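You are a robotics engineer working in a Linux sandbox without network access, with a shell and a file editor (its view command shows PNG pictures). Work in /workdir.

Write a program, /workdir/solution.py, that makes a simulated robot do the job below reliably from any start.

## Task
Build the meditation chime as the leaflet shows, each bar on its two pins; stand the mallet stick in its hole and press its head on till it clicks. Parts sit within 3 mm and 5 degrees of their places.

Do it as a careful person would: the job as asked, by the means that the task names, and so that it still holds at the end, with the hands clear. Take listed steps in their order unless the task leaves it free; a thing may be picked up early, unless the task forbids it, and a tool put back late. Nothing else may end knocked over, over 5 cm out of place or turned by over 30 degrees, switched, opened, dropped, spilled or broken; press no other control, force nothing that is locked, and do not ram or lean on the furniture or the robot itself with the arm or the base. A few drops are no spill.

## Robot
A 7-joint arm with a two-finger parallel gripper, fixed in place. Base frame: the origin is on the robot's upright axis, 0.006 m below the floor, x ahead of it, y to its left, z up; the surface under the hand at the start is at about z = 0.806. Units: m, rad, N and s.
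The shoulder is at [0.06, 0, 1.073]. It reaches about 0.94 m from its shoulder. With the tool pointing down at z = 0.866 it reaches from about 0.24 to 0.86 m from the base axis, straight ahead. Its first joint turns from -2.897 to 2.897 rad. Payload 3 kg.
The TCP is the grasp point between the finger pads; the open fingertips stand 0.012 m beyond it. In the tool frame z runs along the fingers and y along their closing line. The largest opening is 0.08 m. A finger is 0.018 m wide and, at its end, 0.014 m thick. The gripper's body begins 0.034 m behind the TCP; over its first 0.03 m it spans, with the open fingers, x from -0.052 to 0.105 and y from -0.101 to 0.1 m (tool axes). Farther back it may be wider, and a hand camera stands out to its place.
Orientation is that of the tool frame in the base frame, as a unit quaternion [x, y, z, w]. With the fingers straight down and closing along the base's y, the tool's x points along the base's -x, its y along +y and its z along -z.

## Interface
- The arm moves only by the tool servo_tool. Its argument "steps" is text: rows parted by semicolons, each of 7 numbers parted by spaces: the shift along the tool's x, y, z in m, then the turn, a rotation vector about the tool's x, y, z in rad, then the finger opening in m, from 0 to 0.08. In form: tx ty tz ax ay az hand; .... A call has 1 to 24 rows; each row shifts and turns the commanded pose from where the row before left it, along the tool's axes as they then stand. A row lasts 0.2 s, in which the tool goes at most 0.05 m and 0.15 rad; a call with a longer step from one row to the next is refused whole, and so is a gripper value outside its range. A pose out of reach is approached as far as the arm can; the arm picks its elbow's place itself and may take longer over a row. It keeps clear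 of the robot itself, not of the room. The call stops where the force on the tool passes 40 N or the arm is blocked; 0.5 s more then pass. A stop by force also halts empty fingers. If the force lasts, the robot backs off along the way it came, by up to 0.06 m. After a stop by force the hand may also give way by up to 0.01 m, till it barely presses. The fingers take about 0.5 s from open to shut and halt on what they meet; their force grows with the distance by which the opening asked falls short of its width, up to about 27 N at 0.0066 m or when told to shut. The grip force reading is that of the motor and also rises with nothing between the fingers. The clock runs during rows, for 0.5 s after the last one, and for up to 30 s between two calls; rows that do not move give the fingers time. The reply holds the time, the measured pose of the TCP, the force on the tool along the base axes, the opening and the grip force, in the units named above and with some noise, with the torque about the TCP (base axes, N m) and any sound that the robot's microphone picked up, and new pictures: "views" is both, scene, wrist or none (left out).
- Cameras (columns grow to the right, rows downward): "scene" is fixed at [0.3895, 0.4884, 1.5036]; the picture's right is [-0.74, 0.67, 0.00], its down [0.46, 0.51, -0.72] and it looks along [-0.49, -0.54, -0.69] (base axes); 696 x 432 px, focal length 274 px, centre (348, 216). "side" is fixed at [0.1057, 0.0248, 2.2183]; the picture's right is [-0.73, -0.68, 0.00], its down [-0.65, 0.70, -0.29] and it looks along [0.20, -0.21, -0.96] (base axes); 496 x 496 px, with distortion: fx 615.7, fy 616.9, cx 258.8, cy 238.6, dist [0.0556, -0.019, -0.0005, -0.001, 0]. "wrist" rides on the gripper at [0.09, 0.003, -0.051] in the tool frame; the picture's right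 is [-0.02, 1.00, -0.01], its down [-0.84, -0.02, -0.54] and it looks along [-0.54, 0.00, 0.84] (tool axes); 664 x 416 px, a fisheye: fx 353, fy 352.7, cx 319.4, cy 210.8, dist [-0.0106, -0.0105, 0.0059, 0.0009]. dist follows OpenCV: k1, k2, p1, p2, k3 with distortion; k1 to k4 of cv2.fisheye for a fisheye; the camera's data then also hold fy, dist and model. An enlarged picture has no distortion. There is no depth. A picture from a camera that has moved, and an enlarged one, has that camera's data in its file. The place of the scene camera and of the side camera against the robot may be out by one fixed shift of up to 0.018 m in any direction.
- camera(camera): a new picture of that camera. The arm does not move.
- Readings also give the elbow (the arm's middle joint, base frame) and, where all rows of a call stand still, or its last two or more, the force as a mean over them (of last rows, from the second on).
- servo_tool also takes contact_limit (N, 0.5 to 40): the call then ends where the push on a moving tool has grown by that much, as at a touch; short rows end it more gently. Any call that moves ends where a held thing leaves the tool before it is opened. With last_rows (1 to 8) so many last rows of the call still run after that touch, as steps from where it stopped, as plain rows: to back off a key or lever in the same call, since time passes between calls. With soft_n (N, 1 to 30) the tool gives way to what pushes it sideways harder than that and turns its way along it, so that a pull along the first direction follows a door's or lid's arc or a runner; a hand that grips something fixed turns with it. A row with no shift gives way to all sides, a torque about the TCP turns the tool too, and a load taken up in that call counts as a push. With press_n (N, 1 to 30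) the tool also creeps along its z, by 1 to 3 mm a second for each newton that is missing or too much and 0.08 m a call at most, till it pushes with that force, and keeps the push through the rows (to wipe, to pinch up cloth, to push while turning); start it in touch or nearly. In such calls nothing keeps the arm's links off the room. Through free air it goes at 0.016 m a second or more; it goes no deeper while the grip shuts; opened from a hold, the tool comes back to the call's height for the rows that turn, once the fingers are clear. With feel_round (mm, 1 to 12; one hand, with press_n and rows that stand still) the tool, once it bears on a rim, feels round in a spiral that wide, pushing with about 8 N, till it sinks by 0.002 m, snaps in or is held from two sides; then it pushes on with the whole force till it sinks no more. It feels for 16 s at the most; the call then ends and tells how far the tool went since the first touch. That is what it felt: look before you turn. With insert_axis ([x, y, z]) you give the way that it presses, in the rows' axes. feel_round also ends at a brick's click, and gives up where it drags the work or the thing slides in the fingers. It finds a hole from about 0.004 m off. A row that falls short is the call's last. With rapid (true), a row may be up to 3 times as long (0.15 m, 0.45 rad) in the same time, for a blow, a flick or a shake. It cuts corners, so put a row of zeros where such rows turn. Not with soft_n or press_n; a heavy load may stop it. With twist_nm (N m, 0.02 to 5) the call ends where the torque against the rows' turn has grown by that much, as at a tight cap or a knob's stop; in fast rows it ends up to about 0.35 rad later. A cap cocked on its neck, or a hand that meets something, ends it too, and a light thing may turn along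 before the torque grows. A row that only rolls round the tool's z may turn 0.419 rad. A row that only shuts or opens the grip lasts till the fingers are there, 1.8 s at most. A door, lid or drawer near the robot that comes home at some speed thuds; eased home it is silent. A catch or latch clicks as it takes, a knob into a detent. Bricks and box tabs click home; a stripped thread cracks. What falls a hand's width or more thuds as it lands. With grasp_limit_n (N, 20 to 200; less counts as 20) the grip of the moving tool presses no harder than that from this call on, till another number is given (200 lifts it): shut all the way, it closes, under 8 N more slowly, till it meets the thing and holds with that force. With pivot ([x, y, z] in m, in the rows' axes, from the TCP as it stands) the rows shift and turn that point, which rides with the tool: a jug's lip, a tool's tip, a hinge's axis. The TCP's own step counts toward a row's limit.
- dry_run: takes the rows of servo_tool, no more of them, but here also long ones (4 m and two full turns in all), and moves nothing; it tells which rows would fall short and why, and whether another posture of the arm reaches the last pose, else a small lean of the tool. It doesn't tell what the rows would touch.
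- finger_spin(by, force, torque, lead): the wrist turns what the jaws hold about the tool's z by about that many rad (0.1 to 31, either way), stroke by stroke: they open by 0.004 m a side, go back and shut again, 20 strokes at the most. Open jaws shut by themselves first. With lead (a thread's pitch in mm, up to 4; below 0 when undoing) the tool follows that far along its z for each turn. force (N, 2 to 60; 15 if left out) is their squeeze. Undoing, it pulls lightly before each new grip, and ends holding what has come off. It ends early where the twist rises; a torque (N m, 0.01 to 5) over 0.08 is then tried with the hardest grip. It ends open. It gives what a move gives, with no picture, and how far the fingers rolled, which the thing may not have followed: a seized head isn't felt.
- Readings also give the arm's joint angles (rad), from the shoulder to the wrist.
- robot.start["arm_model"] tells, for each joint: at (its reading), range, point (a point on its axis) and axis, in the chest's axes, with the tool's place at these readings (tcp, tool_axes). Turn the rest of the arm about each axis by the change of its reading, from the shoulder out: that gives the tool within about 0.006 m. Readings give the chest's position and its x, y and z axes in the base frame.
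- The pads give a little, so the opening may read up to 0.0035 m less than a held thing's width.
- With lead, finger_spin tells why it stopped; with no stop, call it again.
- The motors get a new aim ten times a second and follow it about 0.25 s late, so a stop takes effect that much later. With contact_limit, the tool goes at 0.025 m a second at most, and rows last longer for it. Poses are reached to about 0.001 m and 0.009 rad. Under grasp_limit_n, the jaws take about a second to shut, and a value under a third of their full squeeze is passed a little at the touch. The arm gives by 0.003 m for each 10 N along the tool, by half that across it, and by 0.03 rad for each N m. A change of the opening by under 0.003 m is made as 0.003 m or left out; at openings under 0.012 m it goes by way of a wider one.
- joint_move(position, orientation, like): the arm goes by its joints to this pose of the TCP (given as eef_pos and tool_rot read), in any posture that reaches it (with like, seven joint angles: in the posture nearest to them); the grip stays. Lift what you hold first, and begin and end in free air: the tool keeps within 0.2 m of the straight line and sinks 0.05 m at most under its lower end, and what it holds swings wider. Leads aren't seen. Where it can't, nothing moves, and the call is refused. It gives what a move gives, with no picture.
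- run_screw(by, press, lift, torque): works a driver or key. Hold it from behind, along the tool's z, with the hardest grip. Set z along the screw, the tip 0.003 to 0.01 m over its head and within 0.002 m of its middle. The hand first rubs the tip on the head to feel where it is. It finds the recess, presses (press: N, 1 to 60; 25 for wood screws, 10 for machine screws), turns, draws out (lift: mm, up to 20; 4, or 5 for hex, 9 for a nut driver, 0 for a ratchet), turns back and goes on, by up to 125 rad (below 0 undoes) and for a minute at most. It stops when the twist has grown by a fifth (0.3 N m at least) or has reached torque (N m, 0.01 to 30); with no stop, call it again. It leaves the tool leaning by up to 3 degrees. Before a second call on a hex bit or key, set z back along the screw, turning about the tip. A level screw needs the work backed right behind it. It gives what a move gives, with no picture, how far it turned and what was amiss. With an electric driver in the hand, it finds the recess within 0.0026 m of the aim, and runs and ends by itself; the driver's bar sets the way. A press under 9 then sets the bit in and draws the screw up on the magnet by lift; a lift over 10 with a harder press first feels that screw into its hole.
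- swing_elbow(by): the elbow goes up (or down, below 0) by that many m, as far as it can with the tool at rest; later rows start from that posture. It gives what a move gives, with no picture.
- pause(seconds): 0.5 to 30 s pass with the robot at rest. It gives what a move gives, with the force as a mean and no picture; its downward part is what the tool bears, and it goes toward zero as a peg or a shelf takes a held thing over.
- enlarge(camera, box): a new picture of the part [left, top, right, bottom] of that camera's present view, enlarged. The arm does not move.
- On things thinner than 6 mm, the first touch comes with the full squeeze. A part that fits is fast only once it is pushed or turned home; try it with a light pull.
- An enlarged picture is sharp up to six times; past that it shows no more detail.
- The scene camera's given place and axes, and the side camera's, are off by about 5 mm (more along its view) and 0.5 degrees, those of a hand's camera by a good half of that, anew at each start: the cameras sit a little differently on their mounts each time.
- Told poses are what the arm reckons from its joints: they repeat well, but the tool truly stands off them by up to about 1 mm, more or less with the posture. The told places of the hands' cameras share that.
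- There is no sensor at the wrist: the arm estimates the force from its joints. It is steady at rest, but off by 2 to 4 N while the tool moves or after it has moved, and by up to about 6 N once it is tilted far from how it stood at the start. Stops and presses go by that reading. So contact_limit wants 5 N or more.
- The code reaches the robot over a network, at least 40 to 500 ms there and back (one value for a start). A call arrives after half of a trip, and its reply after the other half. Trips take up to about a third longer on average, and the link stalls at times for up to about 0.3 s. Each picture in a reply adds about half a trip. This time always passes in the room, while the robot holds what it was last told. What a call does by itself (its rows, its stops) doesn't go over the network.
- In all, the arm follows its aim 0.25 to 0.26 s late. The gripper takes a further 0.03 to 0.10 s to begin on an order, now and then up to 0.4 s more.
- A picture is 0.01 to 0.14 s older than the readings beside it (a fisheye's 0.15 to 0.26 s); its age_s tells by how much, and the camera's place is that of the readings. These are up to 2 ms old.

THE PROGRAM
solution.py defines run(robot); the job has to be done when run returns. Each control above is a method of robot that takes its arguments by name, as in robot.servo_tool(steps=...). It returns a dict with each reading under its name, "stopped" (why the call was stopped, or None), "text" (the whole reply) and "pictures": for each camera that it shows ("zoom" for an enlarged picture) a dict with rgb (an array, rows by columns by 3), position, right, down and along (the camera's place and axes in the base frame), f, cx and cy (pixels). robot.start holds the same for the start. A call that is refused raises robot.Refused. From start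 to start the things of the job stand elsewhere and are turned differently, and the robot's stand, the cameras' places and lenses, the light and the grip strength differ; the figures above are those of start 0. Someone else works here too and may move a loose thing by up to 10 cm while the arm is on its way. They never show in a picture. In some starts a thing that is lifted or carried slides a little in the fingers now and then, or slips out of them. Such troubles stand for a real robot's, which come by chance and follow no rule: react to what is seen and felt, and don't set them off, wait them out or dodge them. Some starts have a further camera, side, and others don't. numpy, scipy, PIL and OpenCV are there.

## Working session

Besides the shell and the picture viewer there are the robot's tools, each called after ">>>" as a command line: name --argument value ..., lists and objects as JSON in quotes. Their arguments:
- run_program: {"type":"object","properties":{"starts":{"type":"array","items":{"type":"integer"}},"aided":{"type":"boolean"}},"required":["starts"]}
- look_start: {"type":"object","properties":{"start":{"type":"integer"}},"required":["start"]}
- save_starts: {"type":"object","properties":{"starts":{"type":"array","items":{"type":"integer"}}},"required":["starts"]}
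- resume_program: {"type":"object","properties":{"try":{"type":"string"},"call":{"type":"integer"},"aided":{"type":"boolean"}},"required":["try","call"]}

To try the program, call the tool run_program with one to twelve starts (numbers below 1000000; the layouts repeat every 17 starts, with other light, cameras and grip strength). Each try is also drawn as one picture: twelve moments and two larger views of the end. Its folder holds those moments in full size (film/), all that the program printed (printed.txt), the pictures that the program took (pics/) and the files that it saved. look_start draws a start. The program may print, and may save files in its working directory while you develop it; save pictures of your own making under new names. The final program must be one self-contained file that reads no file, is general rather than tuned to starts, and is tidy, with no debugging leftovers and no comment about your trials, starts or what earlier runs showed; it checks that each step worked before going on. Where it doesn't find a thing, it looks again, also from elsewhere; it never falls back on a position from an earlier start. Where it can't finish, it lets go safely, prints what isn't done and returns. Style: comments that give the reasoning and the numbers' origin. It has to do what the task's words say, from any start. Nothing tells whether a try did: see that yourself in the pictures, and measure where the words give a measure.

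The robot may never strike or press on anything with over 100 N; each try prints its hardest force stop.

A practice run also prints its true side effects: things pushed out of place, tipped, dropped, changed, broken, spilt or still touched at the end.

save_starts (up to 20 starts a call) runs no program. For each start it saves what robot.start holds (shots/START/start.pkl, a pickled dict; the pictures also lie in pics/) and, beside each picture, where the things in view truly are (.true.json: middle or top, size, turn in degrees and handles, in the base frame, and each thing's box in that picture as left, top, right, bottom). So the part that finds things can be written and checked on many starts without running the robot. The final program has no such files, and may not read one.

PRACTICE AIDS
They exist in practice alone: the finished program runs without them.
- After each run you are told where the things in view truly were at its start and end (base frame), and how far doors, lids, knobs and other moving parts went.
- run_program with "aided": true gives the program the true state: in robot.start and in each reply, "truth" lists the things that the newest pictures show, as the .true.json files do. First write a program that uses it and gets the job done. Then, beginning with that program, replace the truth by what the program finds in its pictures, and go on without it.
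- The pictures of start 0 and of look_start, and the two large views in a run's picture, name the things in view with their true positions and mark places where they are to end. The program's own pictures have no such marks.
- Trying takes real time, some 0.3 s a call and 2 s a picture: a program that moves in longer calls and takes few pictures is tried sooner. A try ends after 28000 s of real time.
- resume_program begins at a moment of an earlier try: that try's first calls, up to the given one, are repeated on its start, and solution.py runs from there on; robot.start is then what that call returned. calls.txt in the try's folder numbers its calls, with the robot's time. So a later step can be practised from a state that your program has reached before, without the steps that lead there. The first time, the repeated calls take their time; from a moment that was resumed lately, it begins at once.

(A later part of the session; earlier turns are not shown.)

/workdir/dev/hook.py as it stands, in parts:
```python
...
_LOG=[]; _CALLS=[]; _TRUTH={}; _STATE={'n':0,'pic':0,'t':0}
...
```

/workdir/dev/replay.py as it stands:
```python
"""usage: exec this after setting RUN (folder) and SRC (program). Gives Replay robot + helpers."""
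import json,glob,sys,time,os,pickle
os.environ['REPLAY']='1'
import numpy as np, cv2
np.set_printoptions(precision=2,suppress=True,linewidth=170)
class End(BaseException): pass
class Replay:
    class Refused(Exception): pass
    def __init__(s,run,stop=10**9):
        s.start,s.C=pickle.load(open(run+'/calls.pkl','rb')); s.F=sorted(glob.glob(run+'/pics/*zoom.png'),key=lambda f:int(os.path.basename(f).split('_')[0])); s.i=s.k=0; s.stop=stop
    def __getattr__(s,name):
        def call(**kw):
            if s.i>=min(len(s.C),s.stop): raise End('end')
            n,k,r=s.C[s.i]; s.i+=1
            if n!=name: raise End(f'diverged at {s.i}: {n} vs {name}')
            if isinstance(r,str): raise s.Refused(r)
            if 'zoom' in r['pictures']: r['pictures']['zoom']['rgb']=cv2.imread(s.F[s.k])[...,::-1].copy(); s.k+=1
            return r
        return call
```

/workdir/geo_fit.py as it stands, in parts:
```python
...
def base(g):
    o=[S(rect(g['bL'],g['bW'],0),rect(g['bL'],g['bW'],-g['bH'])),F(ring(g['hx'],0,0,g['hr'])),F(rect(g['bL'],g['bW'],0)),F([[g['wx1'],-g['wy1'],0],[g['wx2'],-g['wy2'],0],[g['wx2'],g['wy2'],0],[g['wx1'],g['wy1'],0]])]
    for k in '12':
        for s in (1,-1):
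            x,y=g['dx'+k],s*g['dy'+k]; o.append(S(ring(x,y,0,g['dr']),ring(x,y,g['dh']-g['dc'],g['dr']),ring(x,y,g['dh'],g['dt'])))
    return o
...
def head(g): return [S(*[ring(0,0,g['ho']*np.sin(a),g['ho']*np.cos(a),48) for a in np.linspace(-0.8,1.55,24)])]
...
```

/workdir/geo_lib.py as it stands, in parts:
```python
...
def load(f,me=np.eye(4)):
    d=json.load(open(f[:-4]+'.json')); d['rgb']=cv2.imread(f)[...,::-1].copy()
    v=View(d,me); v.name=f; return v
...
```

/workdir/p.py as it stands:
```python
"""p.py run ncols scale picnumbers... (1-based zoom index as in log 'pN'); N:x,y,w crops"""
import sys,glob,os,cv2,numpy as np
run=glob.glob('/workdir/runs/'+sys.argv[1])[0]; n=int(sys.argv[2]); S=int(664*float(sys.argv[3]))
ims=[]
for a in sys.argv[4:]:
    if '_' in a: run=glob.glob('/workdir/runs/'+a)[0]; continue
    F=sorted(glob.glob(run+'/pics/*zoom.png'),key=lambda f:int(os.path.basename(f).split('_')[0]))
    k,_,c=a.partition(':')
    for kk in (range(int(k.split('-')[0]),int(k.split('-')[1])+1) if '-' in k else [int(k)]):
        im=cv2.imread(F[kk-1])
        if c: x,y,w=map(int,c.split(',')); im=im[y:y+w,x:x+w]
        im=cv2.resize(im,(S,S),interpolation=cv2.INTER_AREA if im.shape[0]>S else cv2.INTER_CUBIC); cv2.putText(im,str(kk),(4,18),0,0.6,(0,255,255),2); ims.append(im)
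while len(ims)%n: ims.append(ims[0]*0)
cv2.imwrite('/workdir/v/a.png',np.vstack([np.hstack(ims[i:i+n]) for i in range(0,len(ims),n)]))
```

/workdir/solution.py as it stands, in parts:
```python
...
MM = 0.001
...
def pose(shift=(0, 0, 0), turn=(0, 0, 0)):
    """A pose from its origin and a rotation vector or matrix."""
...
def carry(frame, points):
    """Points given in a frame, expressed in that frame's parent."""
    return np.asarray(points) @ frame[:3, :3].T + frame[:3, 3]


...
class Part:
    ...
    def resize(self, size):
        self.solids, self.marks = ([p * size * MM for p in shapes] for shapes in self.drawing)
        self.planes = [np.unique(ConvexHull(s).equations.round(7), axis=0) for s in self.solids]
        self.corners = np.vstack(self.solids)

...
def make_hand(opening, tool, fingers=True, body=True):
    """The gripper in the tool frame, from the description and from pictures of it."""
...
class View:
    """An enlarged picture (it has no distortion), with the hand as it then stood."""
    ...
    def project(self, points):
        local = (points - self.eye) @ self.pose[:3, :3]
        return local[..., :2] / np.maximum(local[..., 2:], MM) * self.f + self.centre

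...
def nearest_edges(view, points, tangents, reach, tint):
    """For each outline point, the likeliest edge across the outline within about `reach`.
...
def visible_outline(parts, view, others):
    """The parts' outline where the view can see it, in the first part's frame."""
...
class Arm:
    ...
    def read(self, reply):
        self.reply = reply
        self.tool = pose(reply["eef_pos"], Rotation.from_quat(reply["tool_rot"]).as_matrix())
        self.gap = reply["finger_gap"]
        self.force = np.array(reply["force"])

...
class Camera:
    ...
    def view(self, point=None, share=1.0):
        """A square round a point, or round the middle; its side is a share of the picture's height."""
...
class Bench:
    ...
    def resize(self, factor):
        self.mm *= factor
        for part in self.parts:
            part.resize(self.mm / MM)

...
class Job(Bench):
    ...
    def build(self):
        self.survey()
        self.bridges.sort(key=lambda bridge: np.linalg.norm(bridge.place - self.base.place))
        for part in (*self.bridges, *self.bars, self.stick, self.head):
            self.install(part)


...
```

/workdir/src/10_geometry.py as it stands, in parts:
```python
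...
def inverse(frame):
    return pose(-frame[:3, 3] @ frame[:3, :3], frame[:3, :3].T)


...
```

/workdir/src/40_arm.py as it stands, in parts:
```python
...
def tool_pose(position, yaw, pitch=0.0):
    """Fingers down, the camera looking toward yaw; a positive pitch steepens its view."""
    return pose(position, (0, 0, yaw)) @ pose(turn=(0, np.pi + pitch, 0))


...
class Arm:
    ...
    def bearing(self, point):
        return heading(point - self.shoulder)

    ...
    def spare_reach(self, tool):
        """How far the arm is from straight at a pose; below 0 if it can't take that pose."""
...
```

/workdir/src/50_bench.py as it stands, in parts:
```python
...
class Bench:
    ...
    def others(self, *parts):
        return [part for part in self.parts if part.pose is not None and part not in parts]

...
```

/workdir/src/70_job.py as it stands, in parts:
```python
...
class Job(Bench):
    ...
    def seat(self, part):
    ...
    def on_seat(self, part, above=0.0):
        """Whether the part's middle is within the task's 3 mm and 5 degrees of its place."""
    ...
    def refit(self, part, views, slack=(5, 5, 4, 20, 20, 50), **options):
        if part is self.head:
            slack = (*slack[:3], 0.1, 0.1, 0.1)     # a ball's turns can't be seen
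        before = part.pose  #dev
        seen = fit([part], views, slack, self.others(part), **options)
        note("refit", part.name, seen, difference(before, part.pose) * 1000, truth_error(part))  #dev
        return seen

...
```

View /workdir/v/a3.png

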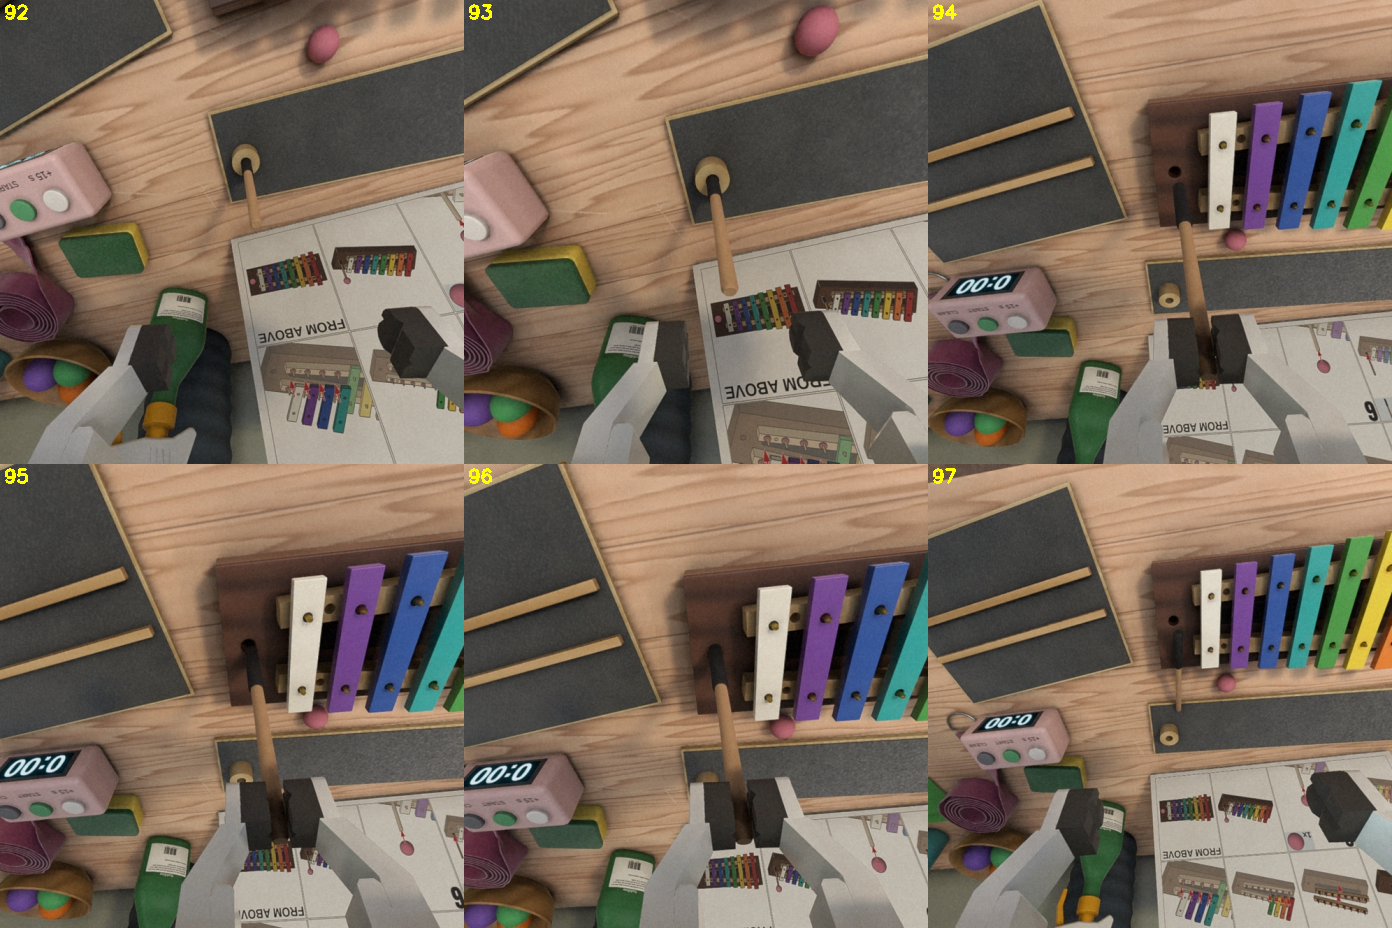

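```bash
cd /workdir && W=140 ./L 010_start0 "== blue" | head -40; for s in 5 6; do echo "#### $s"; W=140 ./L 010_start$s "== head" | head -24; done
```

```text
p70 ===== blue bar
p70 plan 1.91 1.71 [0.0 -0.0 6.0] [-4.8 -0.8 -0.3 0.0] 33.24 
p71 refit blue bar 1.00 [0.5 0.0 0.3 -0.0 -22.7 -6.1] T[-1.3 0.2 0.8]
p71 plan 1.72 1.71 [0.0 -0.0 6.0] [-5.2 0.1 0.6 -0.0] 33.24 
p72 refit blue bar 0.99 [-0.3 0.1 -0.9 2.2 5.4 0.4] T[-1.1 -0.2 -0.1]
p72 at grasp [0.4 0.2 0.3 -0.6 -0.4 3.4] [2.5 -1.8 0.9] 33.60
p72 gripped 18.00 19.24 27.30 [2.6 -1.9 0.9]
p73 refit blue bar 0.99 [0.2 0.4 -0.0 -1.3 0.2 -2.4] T[-1.4 0.0 -0.2]
p73 in hand [-0.1 -0.4 5.9] [-0.2 -1.3 -1000.0]
p73 chime 0.86 [0.2 -0.3 -0.2 -0.4 -1.4 0.2] T[-0.9 -0.3 1.5]
p74 refit blue bar 1.00 [-0.2 0.1 0.1 -2.9 2.7 2.4] T[-0.9 -0.1 0.3]
p74 in hand [-0.4 -0.6 5.8] [2.5 -4.2 -1000.0]
p74 chime 0.89 [0.1 -0.2 0.1 1.4 0.4 2.0] T[-1.1 -0.3 1.6]
p74 lowered [0.1 -0.2 8.2 -0.9 1.5 -3.7] 8.35 [1.7 0.2 0.1]
p75 refit blue bar 1.00 [0.5 -0.2 0.1 -2.2 0.4 0.4] T[-1.5 0.4 0.0]
p75 in hand [0.1 -0.4 5.7] [2.9 -6.4 -1000.0]
p75 chime 0.86 [0.1 -0.0 0.0 2.4 0.6 1.8] T[-1.2 -0.3 1.6]
p75 on seat? blue bar [-0.5 0.5 -0.1] [0.0 -0.1] 0.30
p76 chime 0.91 [-0.3 0.4 -0.2 -0.0 0.2 -3.2] T[-0.7 -0.3 1.4]
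p76 refit blue bar 1.00 [-1.2 0.3 2.8 0.1 38.8 -1.4] T[-1.8 0.9 2.3]
p76 on seat? blue bar [-1.3 0.3 2.8] [2.2 -0.0] 0.08
p76 SETBACK the blue bar doesn't sit right
p76 plan 11.48 1.71 [-0.0 0.0 6.0] [-41.5 1.3 1.3 -0.0] 33.24 DRAG
p77 refit blue bar 1.00 [0.5 0.2 -0.2 -0.3 -2.1 -0.2] T[-1.4 0.7 2.0]
p77 plan 11.48 1.71 [-0.0 0.0 6.0] [-41.5 1.2 1.2 -0.0] 33.24 DRAG
p77 off aim [0.9 -0.0 -1.7 -3.3 2.1 -1.2]
p77 move ended row 14: touch [-1.4 0.2 -2.8 4.8 0.9 -1.1] [1.9 -0.9 0.9]
p77 touch [1.2 -0.8 -3.2] [-10.4 -10.8 -0.0]
p77 plan 11.47 1.71 [-0.0 0.0 6.0] [-41.5 1.2 1.2 -0.0] 33.24 DRAG
p77 off aim [-1.7 1.0 1.9 4.0 -1.0 0.7]
p78 refit blue bar 1.00 [1.2 -2.2 -0.3 -7.2 -3.9 2.8] T[-1.0 0.2 1.7]
p78 plan 10.22 1.71 [-0.0 0.0 6.0] [-41.8 0.8 1.3 -0.0] 33.24 DRAG
p78 move ended row 14: touch [-0.2 0.2 -3.1 -3.1 3.0 1.7] [1.5 -1.1 0.5]
p78 touch [0.4 -0.0 -2.9] [-6.9 -7.2 0.1]
p78 plan 10.22 1.71 [-0.0 0.0 6.0] [-41.8 0.8 1.3 -0.0] 33.24 DRAG
p78 off aim [-0.3 -0.2 2.2 -2.0 0.4 1.7]
p79 refit blue bar 1.00 [0.1 -0.0 -0.1 0.2 0.3 -0.1] T[-1.0 0.2 1.6]
p79 plan 10.22 1.71 [-0.0 0.0 6.0] [-41.8 0.8 1.3 -0.0] 33.24 DRAG
p79 move ended row 14: touch [0.1 0.0 -3.3 -1.8 0.1 1.6] [0.3 0.0 0.0]
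p79 touch [0.0 0.0 -2.7] [-6.9 -7.2 0.1]
#### 5
p100 ===== head
p100 SETBACK the head is out of reach
p100 SETBACK the head is out of reach
p100 SETBACK the head is out of reach
p100 SETBACK the head is out of reach
the couldn't be fitted
p100 cpu 41.10
#### 6
p90 ===== head
p90 plan 4.74 4.00 [0.3 0.2 4.3] [-74.4 -3.2 5.1 0.0] 43.37 
p91 refit head 0.91 [-0.0 -0.8 1.7 -0.0 -0.0 -0.0] T[-0.7 0.1 1.2]
p91 plan 4.00 4.00 [0.3 0.2 4.3] [-74.4 -3.2 5.1 0.0] 43.37 
p92 refit head 0.91 [-0.2 -0.1 0.6 -0.0 -0.0 -0.0] T[-1.0 -0.1 1.8]
p92 SETBACK the head isn't where it was
p95     head 0.79 0.94 [-124.8 102.7 -26.4]
p95     head 0.54 0.32 [-114.3 321.0 22.3]
p95     head 0.41 0.29 [-138.5 -74.5 -18.9]
p95 spotted head 1.73 T[0.1 1.3 -0.6]
p95 plan 6.05 4.00 [0.3 0.2 4.3] [-74.8 -2.1 5.2 0.0] 43.37 
p96 refit head 0.93 [-0.7 -1.0 1.1 -0.0 -0.0 0.0] T[-0.6 0.3 0.5]
p96 plan 4.00 4.00 [0.3 0.2 4.3] [-74.8 -2.1 5.2 0.0] 43.37 
p97 refit head 0.93 [-0.2 -0.1 0.5 -0.0 -0.0 0.0] T[-0.8 0.1 1.0]
p97 SETBACK the head isn't where it was
p100     head 0.79 0.93 [-124.6 102.0 -25.2]
p100     head 0.54 0.31 [-114.2 315.1 25.5]
p100     head 0.40 0.35 [-141.6 -80.5 -39.7]
p100 spotted head 1.72 T[-0.3 0.8 0.6]
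p100 plan 4.12 4.00 [0.3 0.2 4.3] [-73.6 -2.7 5.3 0.0] 43.37 
p101 refit head 0.94 [-0.4 -1.0 0.6 -0.0 -0.0 -0.0] T[-0.7 -0.2 1.2]
p101 plan 4.00 4.00 [0.3 0.2 4.3] [-73.6 -2.7 5.3 0.0] 43.37 
p102 refit head 0.94 [-0.1 -0.1 0.3 -0.0 -0.0 -0.0] T[-0.8 -0.3 1.5]
p102 SETBACK the head isn't where it was
```

```bash
cd /workdir && python3 p.py 010_start0 3 0.7 75:170,230,330 76:170,100,330 77:170,100,330 010_start6 91 92 010_start5 14; grep -E "spotted head|agree" runs/010_start5/log.txt | tail -2; ls runs/010_start5 runs/010_start5/film | head -30
```

```text
c15 p7 t34 agree 6 size 1007.68 level 796.86 mount [2.6 -0.5 -4.0 -1.3 -1.4 2.1] base [411.7 384.9 833.1]
c51 p22 t90 spotted head 1.79 truth err [-0.2 -0.6 1.4]
runs/010_start5:
calls.pkl
calls.txt
film
film.png
log.txt
pics
printed.txt
solution.py

runs/010_start5/film:
00_0s.png
01_29s.png
02_55s.png
03_79s.png
04_130s.png
05_164s.png
06_221s.png
07_277s.png
08_345s.png
09_427s.png
10_529s.png
11_642s.png
```

View /workdir/v/a.png

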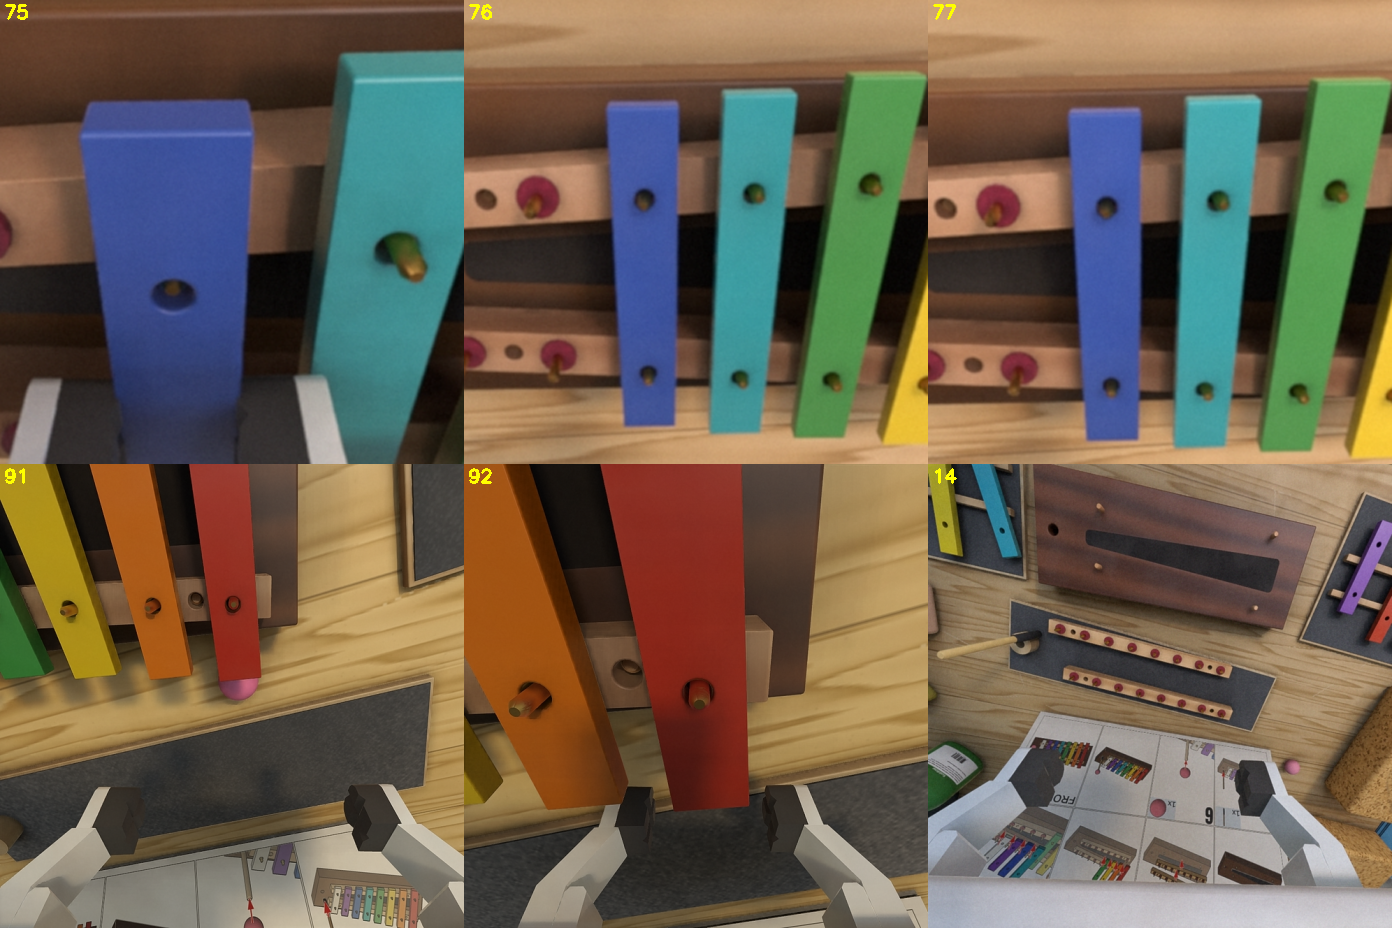

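```bash
cd /workdir && cat > dev/rp.py <<'EOF'
"""rp(run, stop) -> Job replayed with the run's own program"""
exec(open('/workdir/dev/replay.py').read())
def rp(run,stop=10**9,src=None):
    run='/workdir/runs/'+run; G={}; exec(compile(open(src or run+'/solution.py').read(),'sol','exec'),G)
    r=Replay(run,stop); j=G['Job'](G['_Spy'](r)); V=[]
    old=j.camera.enlarge
    def enl(box):
        v=old(box); v.tool=j.arm.tool; v.gap=j.arm.gap; v.poses=[p.pose for p in j.parts]; v.in_hand=j.in_hand; v.truth=r.C[r.i-1][2].get('truth'); V.append(v); return v
    j.camera.enlarge=enl
    try: j.build()
    except (End,G['Setback']) as e: print('ended',e)
    return G,j,V
def save(run):
    G,j,V=rp(run)
    pickle.dump(dict(mm=j.mm,level=j.level,clutter=j.clutter,mount_error=j.camera.mount_error,poses=[p.pose for p in j.parts],
        V=[dict(rgb=v.rgb,f=v.f,cx=v.centre[0]+.5,cy=v.centre[1]+.5,position=v.told[:3,3],right=v.told[:3,0],down=v.told[:3,1],along=v.told[:3,2],tool=v.tool,gap=v.gap,poses=v.poses,in_hand=v.in_hand,truth=v.truth) for v in V]),open(f'/workdir/v/{run}.pkl','wb'))
if __name__=='__main__':
    for r in sys.argv[1:]: save(r)
EOF
cat > dev/w.py <<'EOF'
"""world(run) -> Job (current source) with the saved state, and its views (1-based)"""
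exec(open('/workdir/dev/replay.py').read())
for f in sorted(glob.glob('/workdir/src/[0-9]*.py'))+['/workdir/dev/hook.py']: exec(compile(open(f).read(),f,'exec'))
def world(run):
    d=pickle.load(open(f'/workdir/v/{run}.pkl','rb')); j=Job(Replay('/workdir/runs/'+run))
    j.resize(d['mm']/MM); j.level=d['level']; j.clutter=d['clutter']; j.camera.mount_error=d['mount_error']
    for p,q in zip(j.parts,d['poses']): p.pose=q
    V=[None]
    for x in d['V']:
        v=View(x,d['mount_error'],make_hand(x['gap'],x['tool'])); v.__dict__.update({k:x[k] for k in ('tool','gap','poses','in_hand','truth')}); V.append(v)
    return j,V
def at(j,v):
    for p,q in zip(j.parts,v.poses): p.pose=q
    _STATE['truth_all']=v.truth
def draw(view,parts,others=(),box=None,S=460):
    im=view.rgb[...,::-1].copy(); x,y,w=box or (0,0,len(im)); im=cv2.resize(im[y:y+w,x:x+w],(S,S),interpolation=cv2.INTER_CUBIC if w<S else cv2.INTER_AREA)
    for p in parts:
        if p.pose is None: continue
        P,T,_=visible_outline([p],view,[o for o in (*parts,*others) if o is not p and o.pose is not None])
        if not len(P): continue
        P=carry(p.pose,P); ww=nearest_edges(view,P,T@p.pose[:3,:3].T,0.4*MM,p.tint)[2]
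        for q,k in zip((view.project(P)+.5-(x,y))*S/w-.5,ww): cv2.circle(im,(int(q[0]*16),int(q[1]*16)),12,(0,255,0) if k>0.25 else (255,0,255),-1,cv2.LINE_AA,4)
    return im
def sheet(ims,n,out='/workdir/v/a.png'):
    while len(ims)%n: ims.append(ims[0]*0)
    cv2.imwrite(out,np.vstack([np.hstack(ims[i:i+n]) for i in range(0,len(ims),n)]))
def log(): 
    print('\n'.join(l.split(' ',3)[3] for l in _LOG)); _LOG.clear()
EOF
(python3 dev/rp.py 010_start0 010_start1 010_start2 010_start3 & python3 dev/rp.py 010_start5 010_start6 010_start9 010_start12; wait) 2>&1 | tail; df -h /workdir | tail -1
```

```text
Still running in the background as job /tmp/bash_jobs.1000/916fd545306c (pid 2869).
```

```bash
cd /workdir && ls -la v/*.pkl; top -bn1 | head -12; env | grep -i thread
```

```text
-rw-r--r-- 1 agent agent 104870612 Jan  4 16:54 v/010_start0.pkl
-rw-r--r-- 1 agent agent 192379723 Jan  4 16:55 v/010_start1.pkl
-rw-r--r-- 1 agent agent 132787291 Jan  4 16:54 v/010_start5.pkl
-rw-r--r-- 1 agent agent 141996082 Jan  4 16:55 v/010_start6.pkl
-rw-r--r-- 1 agent agent     99883 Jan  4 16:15 v/world0.pkl
-rw-r--r-- 1 agent agent    116275 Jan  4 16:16 v/world13.pkl
-rw-r--r-- 1 agent agent    164011 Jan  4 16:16 v/world21.pkl
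-rw-r--r-- 1 agent agent     88699 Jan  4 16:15 v/world6.pkl
top - 17:04:24 up  1:38,  0 users,  load average: 4.20, 3.54, 2.21
Tasks: 84 total, 2 running, 82 sleep, 0 d-sleep, 0 stopped, 0 zombie
%Cpu(s): 48.8 us,  2.4 sy,  0.0 ni, 46.3 id,  0.0 wa,  0.0 hi,  2.4 si,  0.0 st 
MiB Mem :   3984.7 total,   1748.5 free,   2290.0 used,    140.4 buff/cache     
MiB Swap:      0.0 total,      0.0 free,      0.0 used.   1694.7 avail Mem 

  PID USER      PR  NI    VIRT    RES    SHR S  %CPU  %MEM     TIME+ COMMAND
 2875 agent     20   0 2557492   2.0g  16640 R  99.3  50.2   4:10.53 python3.13
    1 root      10 -10   65616  13532  10044 S   0.0   0.3   0:22.47 process_a+
    2 root      20   0       0      0      0 S   0.0   0.0   0:00.00 kthreadd
    3 root      20   0       0      0      0 S   0.0   0.0   0:00.00 pool_work+
    4 root       0 -20       0      0      0 I   0.0   0.0   0:00.00 kworker/R+
```

```bash
cd /workdir && kill -- -$(cat /tmp/bash_jobs.1000/916fd545306c/pid); sleep 1; export OMP_NUM_THREADS=1 OPENBLAS_NUM_THREADS=1; sed -i 's/V.append(v); return v$/V.append(G["copy"].copy(v)); V[-1].log=None; return v/' dev/rp.py; time (printf "010_start2\n010_start3\n010_start9\n010_start12\n" | xargs -P2 -n1 python3 dev/rp.py); ls v/*.pkl
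```

```text
ended the stick couldn't be fitted
ended the stick couldn't be fitted
v/010_start0.pkl
v/010_start1.pkl
v/010_start12.pkl
v/010_start2.pkl
v/010_start3.pkl
v/010_start5.pkl
v/010_start6.pkl
v/010_start9.pkl
v/world0.pkl
v/world13.pkl
v/world21.pkl
v/world6.pkl
real	1m46.579s
user	3m3.122s
sys	0m3.709s
```

```bash
cd /workdir && cat > dev/t5.py <<'EOF'
exec(open('dev/w.py').read())
j,V=world('010_start0'); ims=[]
b=j.bars[5]
for n in (76,77):
    at(j,V[77]); _STATE['truth_all']=V[n].truth
    ims.append(draw(V[n],[b],j.others(b),(190,140,290)))
    b.pose=j.seat(b); j.refit(b,[V[n]],(1,1,0.3,5,5,20)); j.on_seat(b)
    ims.append(draw(V[n],[b],j.others(b),(190,140,290)))
    j.refit(b,[V[n]],(5,5,8,30,30,50),reaches=(0.7,0.35,0.35));j.on_seat(b)
log(); sheet(ims,4)
print([t for t in V[76].truth if 'bar' in t['name']][:2])
print([np.round(carry(inverse(j.base.pose),t['centre'])*1000,1) for t in V[76].truth if 'bar' in t['name']])
j,V=world('010_start5')
print(j.head.place, j.arm.shoulder, j.arm.length, np.linalg.norm((j.head.place-j.arm.shoulder)[:2]))
for p in (0.3,0.4,0.5,0.6,0.7,0.8):
    print(p,[round(j.arm.spare_reach(tool_pose(j.head.place,j.arm.bearing(j.head.place)+y,s*p))*1000) for y,s in ((0,-1),(np.pi,1))])
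EOF
python3 dev/t5.py
```

```text
refit blue bar 1.00 [-0.5 0.3 0.7 -0.5 13.4 -1.0] truth err [-1.2 0.3 0.2]
on seat? blue bar [-0.5 0.3 0.7] [0.8 0.0] 0.06
refit blue bar 1.00 [-0.7 0.0 2.1 0.6 25.7 -0.4] truth err [-1.8 0.9 2.3]
on seat? blue bar [-1.3 0.3 2.8] [2.2 -0.0] 0.08
refit blue bar 1.00 [-0.1 0.4 0.6 -0.5 12.5 -1.1] truth err [-0.9 0.2 0.1]
on seat? blue bar [-0.2 0.4 0.6] [0.7 0.0] 0.06
refit blue bar 1.00 [-0.6 0.0 1.8 -0.4 23.4 -0.4] truth err [-1.4 0.7 2.0]
on seat? blue bar [-0.8 0.5 2.5] [2.1 0.0] 0.09
[{'name': 'chime bar', 'centre': [0.414, -0.122, 0.864], 'size': [0.019, 0.147, 0.008], 'yaw': 46.0, 'tilt': 0, 'foot_top_z': [0.86, 0.868]}, {'name': 'chime bar', 'centre': [0.39, -0.146, 0.864], 'size': [0.019, 0.141, 0.008], 'yaw': -134.0, 'tilt': 0, 'foot_top_z': [0.86, 0.868]}]
[array([-128.7,    1.9,   23. ]), array([-94.8,   1.4,  23.1]), array([-63.7,   0.8,  23.1]), array([-29.7,   0.3,  23.2]), array([ 3.5,  0.4, 23.2]), array([35.3,  0.6, 23.2]), array([-358.2,   21.9,  -13.4]), array([-240.6,   31.2,  -13.3]), array([334.3,  27.7, -25.6])]
[0.43 0.8  0.81] [0.06 0.   1.07] 0.7193953515383749 0.8803311851840618
0.3 [-36, -36]
0.4 [-22, -22]
0.5 [-10, -10]
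0.6 [-1, -1]
0.7 [6, 6]
0.8 [10, 10]
```

View /workdir/v/a.png

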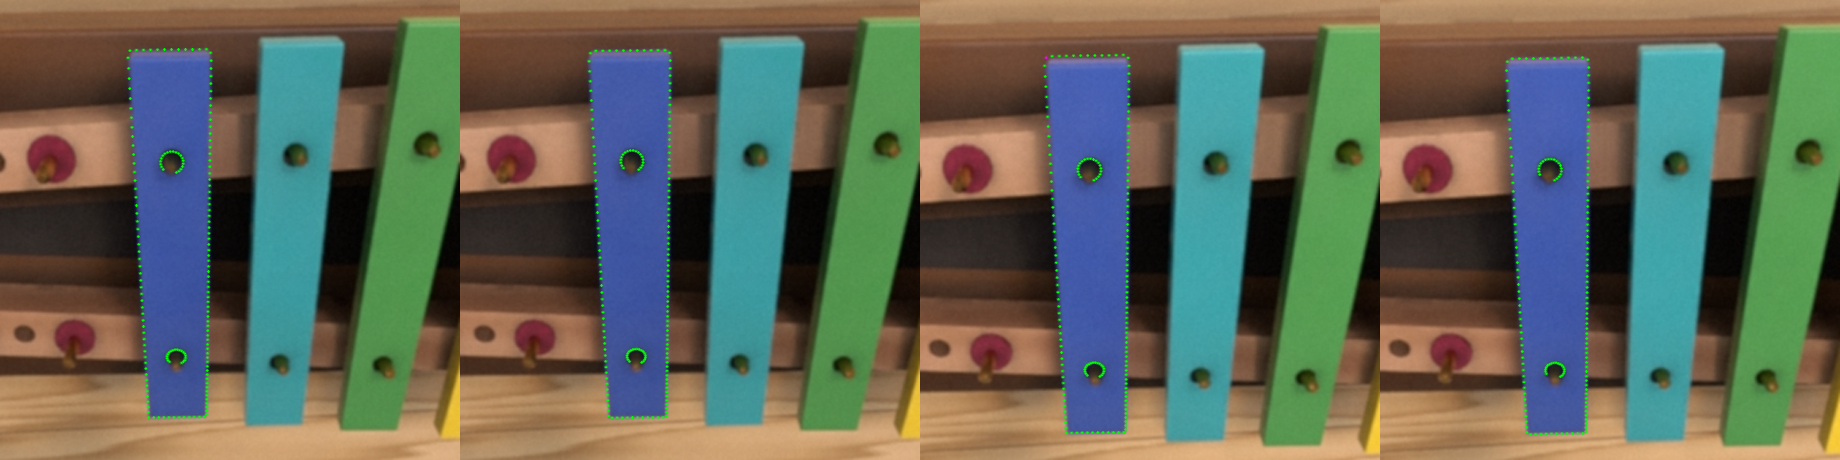

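```bash
cd /workdir && for s in 0 1 2 3 5 6 9 12; do echo "## $s: $(grep -E 'touch base|after press' runs/010_start$s/log.txt | cut -d' ' -f6- | tr '\n' '|')"; sed '/== stick/,$d' runs/010_start$s/log.txt | grep -E "SETBACK|slid|heard|DRAG|left the" | cut -c1-120 | head -6; done; W=130 ./L 010_start9 "== stick" | grep -v chime | head -40
```

```text
## 0: [-0.3 0.1 0.4] [1.7 -1.1 0.3]|0.30 [1.1 -0.6 3.7]|[0.1 -0.2 0.9 -1.9 0.7 -0.4]|
c129 p39 t250 SETBACK the red bar didn't go onto its seat
c138 p42 t263 SETBACK the red bar didn't go onto its seat
c275 p76 t500 SETBACK the blue bar doesn't sit right
c276 p76 t503 plan 11.48 1.71 [-0.0 0.0 6.0] [-41.5 1.3 1.3 -0.0] 33.24 DRAG
c278 p77 t506 plan 11.48 1.71 [-0.0 0.0 6.0] [-41.5 1.2 1.2 -0.0] 33.24 DRAG
c283 p77 t521 plan 11.47 1.71 [-0.0 0.0 6.0] [-41.5 1.2 1.2 -0.0] 33.24 DRAG
## 1: [0.6 1.1 0.2] [0.9 2.4 1.8]|0.21 [0.5 2.0 4.0]|[-0.7 0.6 1.0 -0.0 0.0 -0.5]|
c121 p41 t237 plan 10.22 1.71 [-0.0 0.0 6.0] [-30.7 -0.5 -0.2 0.0] 35.09 DRAG
c125 p41 t249 plan 10.22 1.71 [-0.0 0.0 6.0] [-30.7 -0.5 -0.2 0.0] 35.09 DRAG
## 2: [-0.0 -0.4 0.4] [1.5 -0.3 -0.2]|0.27 [0.2 -1.4 5.2]|[0.6 0.2 1.8 0.9 -1.8 1.4]|
## 3: [-0.8 0.0 0.3] [-1.9 0.3 0.6]|0.20 [-2.6 -0.8 4.9]|[0.3 0.3 2.5 0.2 -4.5 -6.2]|
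c89 p31 t168 slid? 0.80
c98 p33 t181 SETBACK the bridge didn't go onto its seat
c114 p37 t203 plan 10.51 1.71 [0.0 -0.0 6.0] [88.4 1.7 2.2 -0.0] 33.43 DRAG
c116 p38 t208 plan 10.22 1.71 [0.0 -0.0 6.0] [88.3 1.9 0.6 -0.0] 33.43 DRAG
c120 p38 t217 plan 10.22 1.71 [0.0 -0.0 6.0] [88.3 1.9 0.6 -0.0] 33.43 DRAG
c122 p39 t220 plan 10.22 1.71 [0.0 -0.0 6.0] [88.3 1.5 0.2 -0.0] 33.43 DRAG
## 5: [0.6 0.6 0.3] [-3.1 -0.9 -0.9]|0.16 [-5.0 -2.5 5.8]|[-0.5 -0.0 2.8 2.6 -1.0 2.4]|
c228 p66 t419   > servo_tool stopped in row 4: the held thing left the tool; the commanded pose is now the measured one 
c228 p66 t419 move ended stopped in row 4: the held thing left the tool; the commanded pose is  [15.7 -306.3 0.9 20.1 3.
c228 p66 t419 SETBACK the blue bar slipped out of the fingers
c246 p71 t451   > servo_tool stopped in row 6: the held thing left the tool; the commanded pose is now the measured one 
c246 p71 t451 move ended stopped in row 6: the held thing left the tool; the commanded pose is  [-7.9 -212.7 -0.2 6.2 -0
c246 p71 t451 SETBACK the blue bar slipped out of the fingers
## 6: [0.5 0.0 0.3] [-1.0 0.2 2.7]|0.31 [-1.2 0.4 2.6]|[-0.1 -0.2 0.1 3.5 -2.8 -2.8]|
## 9: [-0.2 -0.0 0.5] [1.3 0.4 1.1]|0.47 [0.5 0.2 4.8]|[0.4 0.5 0.8 -1.7 -2.3 -4.6]|
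## 12: [-0.6 -0.1 0.9] [-1.4 0.2 0.5]|0.70 [-2.4 -0.5 5.2]|[0.5 0.1 1.0 -2.6 1.0 2.3]|
c79 p30 t147 SETBACK the bridge isn't where it was
p82 ===== stick
p82 plan 0.05 0 [-0.0 0.0 -14.0] [-37.1 -0.1 0.1 0.0] 40.00 
p82 off aim [-0.1 1.3 -1.5 -0.2 -5.1 -1.4]
p83 refit stick 0.81 [0.9 0.5 -4.2 1.1 4.2 -1.1] T[2.0 0.3 -4.3]
p83 plan 0.00 0 [-0.0 0.0 -14.0] [-37.2 -0.1 0.3 0.0] 40.00 
p84 refit stick 0.83 [-2.8 0.1 4.5 -0.4 -9.0 19.5] T[-0.2 0.2 0.2]
p84 at grasp [-0.1 -0.4 -0.1 0.5 -0.4 -1.1] [0.0 0.0 0.3] 39.90
p84 gripped 7.60 7.78 33.40 [0.0 0.0 0.4]
p85 refit stick 0.94 [2.6 0.5 -1.1 0.2 15.9 0.0] T[0.8 0.6 0.1]
p85 in hand [-2.5 0.5 -12.8] [-16.2 -0.2 -999.9]
p86 refit stick 0.93 [2.8 0.3 -0.4 -0.0 18.2 -0.0] T[2.3 0.6 -0.7]
p86 in hand [-5.3 0.7 -12.3] [-34.4 -0.2 -999.4]
p86 move ended row 15: touch [-0.6 -0.3 -18.4 0.6 2.1 1.2] [-0.2 0.4 -0.3]
p86 lowered [-0.1 0.4 4.1 -0.6 2.0 -1.2] 0.00 [-0.2 0.4 -0.3]
p87 refit stick 0.96 [0.1 0.2 -0.5 -5.9 -19.3 0.0] T[3.7 0.0 -1.0]
p87 in hand [-5.4 0.9 -11.8] [-15.1 5.7 -999.9]
p87 on seat? stick [-0.1 1.2 3.9] [-0.5 -0.9] 0.00
p90 refit stick 0.92 [-0.9 0.5 1.2 -5.5 -10.7 9.0] T[-0.3 1.1 1.7]
p90 on seat? stick [-0.1 0.1 1.2] [-0.6 0.3] 0.00
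p90 ===== head
p90 plan 1.27 1.00 [0.0 -0.0 4.0] [73.6 0.1 0.3 -0.0] 43.03 
p91 refit head 1.00 [1.4 -1.4 -1.2 0.0 -0.0 -0.0] T[-0.3 -0.6 1.6]
p91 plan 1.00 1.00 [0.0 -0.0 4.0] [73.8 0.1 0.3 -0.0] 43.03 
p92 refit head 0.99 [-0.2 0.2 -0.4 0.0 -0.0 0.0] T[-0.4 -0.4 1.2]
p92 at grasp [0.2 -0.5 0.0 -1.8 4.7 -1.1] [-0.9 0.8 1.2] 42.90
p92 gripped 25.10 27.03 33.70 [-0.9 0.7 1.2]
p93 refit head 1.00 [-0.3 -0.2 0.5 0.0 0.0 0.0] T[-0.6 0.0 1.5]
p93 in hand [-0.2 0.4 3.3] [4.7 1.9 -1000.0]
p93 refit stick 0.93 [-1.0 -0.1 -1.3 -1.9 -1.1 32.9] T[-0.4 1.1 1.1]
p94 refit head 0.97 [0.0 -0.2 -0.5 0.0 0.0 0.0] T[-0.9 -0.1 0.4]
p94 in hand [-0.0 0.5 3.8] [4.7 1.9 -1000.0]
p94 refit stick 0.94 [-0.1 0.2 1.6 -2.4 -3.1 58.3] T[-0.5 1.0 2.1]
p94 move ended row 7: touch [0.7 0.1 -21.4 -5.1 0.0 0.4] [-0.2 0.5 0.4]
p94 head touch [0.6 0.2 6.9 -3.6 3.6 -0.5] [-0.2 0.5 0.4]
p94 head press 12 [1.0 0.2 5.4 -0.3 -1.0 -3.3] [-0.1 0.5 12.2]
p94   > servo_tool None {'heard': 'snap'} [-0.3, 1.0, 20.8] 0.03
p94 head press 20 [1.9 0.7 -0.7 1.1 -5.2 -3.3] [-0.3 1.0 20.8]
p94 lowered [1.9 0.7 -0.7 1.1 -5.2 -3.3] 0.00 [-0.3 1.0 20.8]
p95 refit head 0.97 [-0.3 -0.3 0.5 -0.0 -0.0 0.0] T[-1.2 -0.2 1.4]
p95 in hand [0.0 0.9 3.3] [4.7 1.9 -1000.0]
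```

```bash
cd /workdir && python3 - <<'EOF'
import re,glob,numpy as np
np.set_printoptions(precision=1,suppress=True,linewidth=170)
for f in sorted(glob.glob('runs/0[01][09]_start*/log.txt')):
    s=open(f).read(); out=[]
    for blk in s.split('===== ')[1:]:
        name=blk.split('\n')[0]
        if name in('stick','head'): continue
        H=np.array([[float(x) for x in (a+' '+b).split()] for a,b in re.findall(r'in hand \[(.*?)\] \[(.*?)\]',blk)])
        R=re.findall(r'refit \S+ ?\S* (\d\.\d\d) \[(.*?)\].*\n(?:.*slid.*\n)?.*in hand',blk)
        for sc,d in R:
            d=np.array(d.split(),float)
            if float(sc)<0.85 or abs(d[:3]).max()>1.6 or abs(d[3:]).max()>20: out.append(f'{name} {sc} {d}')
    print(f[5:-8],out)
EOF
```

```text
009_start13 []
009_start4 ['bridge 0.98 [ -0.1   0.    1.9 -20.9   0.2  -0.1]', 'green bar 1.00 [ 0.9  0.2 -0.2 30.  -0.4 -3.2]']
010_start0 ['red bar 0.98 [  1.8  -0.2   1.3   1.2 -13.2   0.5]', 'red bar 1.00 [-2.5 -0.1 -1.8  4.  18.1 -3.6]', 'red bar 0.99 [  1.7  -0.1   1.   -1.4 -10.    0.3]', 'red bar 1.00 [-2.3 -0.  -1.2  1.  16.2 -3. ]']
010_start1 ['bridge 0.98 [  0.2   0.6   2.2 -24.6  -0.4  -1.2]', 'purple bar 1.00 [ 0.2  0.4  0.4 32.9 -0.7 -1.8]', 'purple bar 1.00 [-0.8 -0.5 -0.4 26.2 -3.6 -0.7]']
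010_start12 []
010_start2 ['bridge 0.98 [  0.5   0.2   2.3 -52.   -1.1   5.4]', 'bridge 0.99 [  0.2  -0.1  -0.5 -20.9   0.9  -1.3]', 'yellow bar 1.00 [-0.1 -0.1 -0.7 26.2 -3.8 -0.2]', 'green bar 0.99 [ 1.1 -0.1  0.2 33.2 -6.2 10.2]']
010_start3 ['bridge 0.79 [ 0.2 -0.7  0.7 25.   4.8 -0.2]', 'bridge 0.98 [ 0.   0.6 -0.6 44.8 -2.9 -2.4]', 'bridge 0.99 [ -0.1   0.1   0.4 -23.2 -50.    5.4]', 'blue bar 1.00 [ 0.5  0.1 -2.5  3.8  3.3 -1.7]']
010_start5 ['blue bar 1.00 [ 0.1 -0.5 -2.4  1.  -4.1  0.2]']
010_start6 ['bridge 0.98 [ 0.5 -0.   1.4 45.8 -2.   5.2]', 'bridge 0.98 [ -0.1  -0.3  -2.9 -27.2   1.3  -1.2]', 'blue bar 1.00 [ 0.3 -0.1 -1.7 -1.5 -9.8  2.5]']
010_start9 ['bridge 0.98 [ 0.   0.7  1.8 21.9  0.1 -5.7]', 'blue bar 1.00 [ -0.3  -0.6   0.1 -27.6   5.4  -3.2]', 'blue bar 1.00 [ -0.1  -0.3   0.2 -25.4  -2.5  -0.6]']
```

```bash
cd /workdir && W=125 ./L 010_start5 "== blue" "== purple" | grep -v -E "chime|in hand|    " | head -30; echo; W=125 ./L 010_start0 "== red" "== orange" | grep -E "lowered|on seat|move ended" ; echo;  sed -n '/ p31 /,/ p36 /p' runs/010_start3/log.txt | grep -v -E "travel|settled" | cut -d' ' -f2,4- | cut -c1-125 | head -24
```

```text
p64 ===== blue bar
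p64 plan 1.91 1.71 [-0.0 0.0 6.0] [-2.9 -2.4 -1.8 0.0] 34.15 
p64 off aim [-0.7 -0.4 -1.6 2.5 0.5 -2.2]
p65 refit blue bar 1.00 [-0.3 0.2 -0.1 4.9 -4.7 7.3] T[-0.0 0.1 1.8]
p65 plan 1.72 1.71 [-0.0 0.0 6.0] [-2.5 -2.0 -1.8 0.0] 34.15 
p66 refit blue bar 1.00 [0.2 0.0 -0.7 21.1 -6.2 -0.2] T[0.1 0.4 1.1]
p66 at grasp [0.0 0.6 0.1 -0.8 -1.6 -3.1] [-1.4 -1.9 -1.9] 33.80
p66 gripped 19.00 20.15 34.20 [-1.6 -1.7 -1.8]
p66   > servo_tool row 4: the held thing left the tool; the commanded pose is now the measured one {} [-1.1, -1.1, -1.9] 0.00
p66 move ended row 4: the held thing left the tool; the commanded pose is  [15.7 -306.3 0.9 20.1 3.2 -150.5] [-1.1 -1.1 -1.9]
p66 SETBACK the blue bar slipped out of the fingers
p69 spotted blue bar 1.78 T[0.7 0.4 0.3]
p69 plan 1.88 1.71 [-0.0 0.0 6.0] [-4.4 -0.6 -0.5 0.0] 34.15 
p70 refit blue bar 1.00 [-0.6 0.5 0.9 2.6 1.2 2.5] T[-0.1 0.3 1.2]
p70 plan 1.72 1.71 [-0.0 0.0 6.0] [-4.2 -0.6 -0.3 0.0] 34.15 
p71 refit blue bar 1.00 [0.1 0.0 0.1 6.4 1.1 -0.5] T[-0.1 0.4 1.2]
p71 at grasp [0.1 -0.3 -0.4 -0.5 4.7 -4.3] [-2.0 -0.6 -2.2] 34.10
p71 gripped 19.00 20.15 33.90 [-1.7 -0.6 -2.4]
p71   > servo_tool row 6: the held thing left the tool; the commanded pose is now the measured one {'heard': 'thud'} [0.4, 0.
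p71 move ended row 6: the held thing left the tool; the commanded pose is  [-7.9 -212.7 -0.2 6.2 -0.2 -87.9] [0.4 0.0 -2.8]
p71 SETBACK the blue bar slipped out of the fingers
p74 spotted blue bar 1.73 T[0.8 0.1 -0.1]
p74 plan 1.88 1.71 [-0.0 0.0 6.0] [-5.0 -6.1 4.4 0.0] 34.15 
p75 refit blue bar 1.00 [0.1 0.2 -0.4 -2.3 -1.1 6.2] T[0.7 0.3 0.5]
p75 plan 1.72 1.71 [-0.0 0.0 6.0] [-4.7 -6.1 4.3 0.0] 34.15 
p76 refit blue bar 1.00 [-0.0 0.0 -0.1 6.5 -5.8 -0.4] T[0.7 0.3 0.4]
p76 at grasp [0.0 0.1 0.1 -0.3 -4.4 0.2] [-0.6 -1.6 -1.9] 33.70
p76 gripped 19.00 20.15 34.00 [-0.8 -2.7 -2.3]
p77 refit blue bar 1.00 [0.1 -0.5 -2.4 1.0 -4.1 0.2] T[0.3 -0.4 0.3]
p78 refit blue bar 1.00 [-0.3 0.2 0.1 -0.5 4.3 0.1] T[0.4 -0.1 0.1]

p38 move ended row 4: touch [0.4 -0.0 -17.5 0.4 0.1 0.0] [0.4 0.8 -0.8]
p38 lowered [0.0 -0.4 14.2 0.4 -0.1 -0.0] 0.00 [0.4 0.8 -0.8]
p39 on seat? red bar [-0.8 0.3 15.1] [0.0 0.2] 0.20
p41 move ended row 4: touch [0.5 0.4 -16.7 0.4 -0.9 -1.7] [-0.6 -1.6 0.9]
p41 lowered [-0.4 -0.2 14.7 0.4 0.9 1.7] 0.00 [-0.6 -1.6 0.9]
p42 on seat? red bar [-0.2 -0.0 15.2] [0.1 0.1] 0.16
p44 move ended row 11: touch [0.2 0.4 -3.0 -0.5 1.2 1.9] [2.6 0.0 0.4]
p44 lowered [0.2 -0.3 1.0 3.1 2.3 -1.9] 0.00 [2.6 0.0 0.4]
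p45 on seat? red bar [1.2 0.2 0.5] [-0.6 0.1] 0.22
p46 on seat? red bar [1.2 0.2 0.1] [0.1 0.1] 0.21

p31 refit bridge 0.79 [0.2 -0.7 0.7 25.0 4.8 -0.2] truth err [0.6 -0.1 0.9]
p31 slid? 0.80
p31 in hand [0.2 -0.7 6.4] [-4.7 -30.7 -999.5]
p31 chime 0.92 [-0.3 -0.2 0.7 4.8 2.1 -0.3] truth err [0.3 -0.5 2.4]
p32 refit bridge 0.98 [0.0 0.6 -0.6 44.8 -2.9 -2.4] truth err [0.3 -0.7 0.7]
p32 in hand [0.2 -0.0 7.0] [-1.6 -75.4 -997.1]
p32 chime 0.98 [0.1 -0.3 0.2 -0.3 -3.7 3.0] truth err [0.2 -0.9 2.6]
p32 move ended stopped in row 8: the force on the tool changed by as much as was aske [-0.8 -0.7 -8.8 0.0 -1.2 -2.6] [0.4 -0.
p32 lowered [-0.5 0.9 6.1 -0.0 -1.0 2.6] 0.00 [0.4 -0.2 1.2]
p33 refit bridge 0.99 [-0.1 0.1 0.4 -23.2 -50.0 5.4] truth err [-0.4 -0.6 1.1]
p33 in hand [0.3 0.1 6.6] [48.3 -52.2 -997.5]
p33 chime 0.99 [0.1 0.0 0.0 -3.7 -0.0 -0.9] truth err [0.2 -1.0 2.6]
p33 on seat? bridge [0.0 -0.9 6.6] [2.9 -1.5] 0.55
p33 SETBACK the bridge didn't go onto its seat
p34 refit bridge 0.98 [-0.0 -0.1 0.1 -7.1 2.0 -2.3] truth err [-0.2 -0.4 0.6]
p34 in hand [0.3 0.0 6.6] [46.3 -45.1 -997.9]
p34 chime 0.98 [-0.5 -0.1 -0.5 4.4 1.1 -2.8] truth err [-0.1 -0.6 2.1]
p35 refit bridge 0.99 [0.1 -0.1 -0.1 -2.9 -1.5 1.5] truth err [0.0 -0.6 -0.1]
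p35 in hand [0.3 -0.0 6.7] [47.8 -42.2 -998.0]
p35 chime 0.99 [0.2 0.1 0.4 -0.1 0.1 1.4] truth err [0.0 -0.7 2.6]
p35 lowered [0.1 -0.8 -0.2 3.0 -0.2 3.0] 0.00 [-1.7 0.2 2.6]
p36 refit bridge 0.99 [0.2 0.1 0.2 -3.7 -0.2 -3.5] truth err [0.4 0.1 0.5]
```

```bash
cd /workdir && python3 p.py 010_start5 4 0.55 65 67 72 010_start0 39 010_start3 31 32 33 010_start12 30
```

```text
(no output)
```

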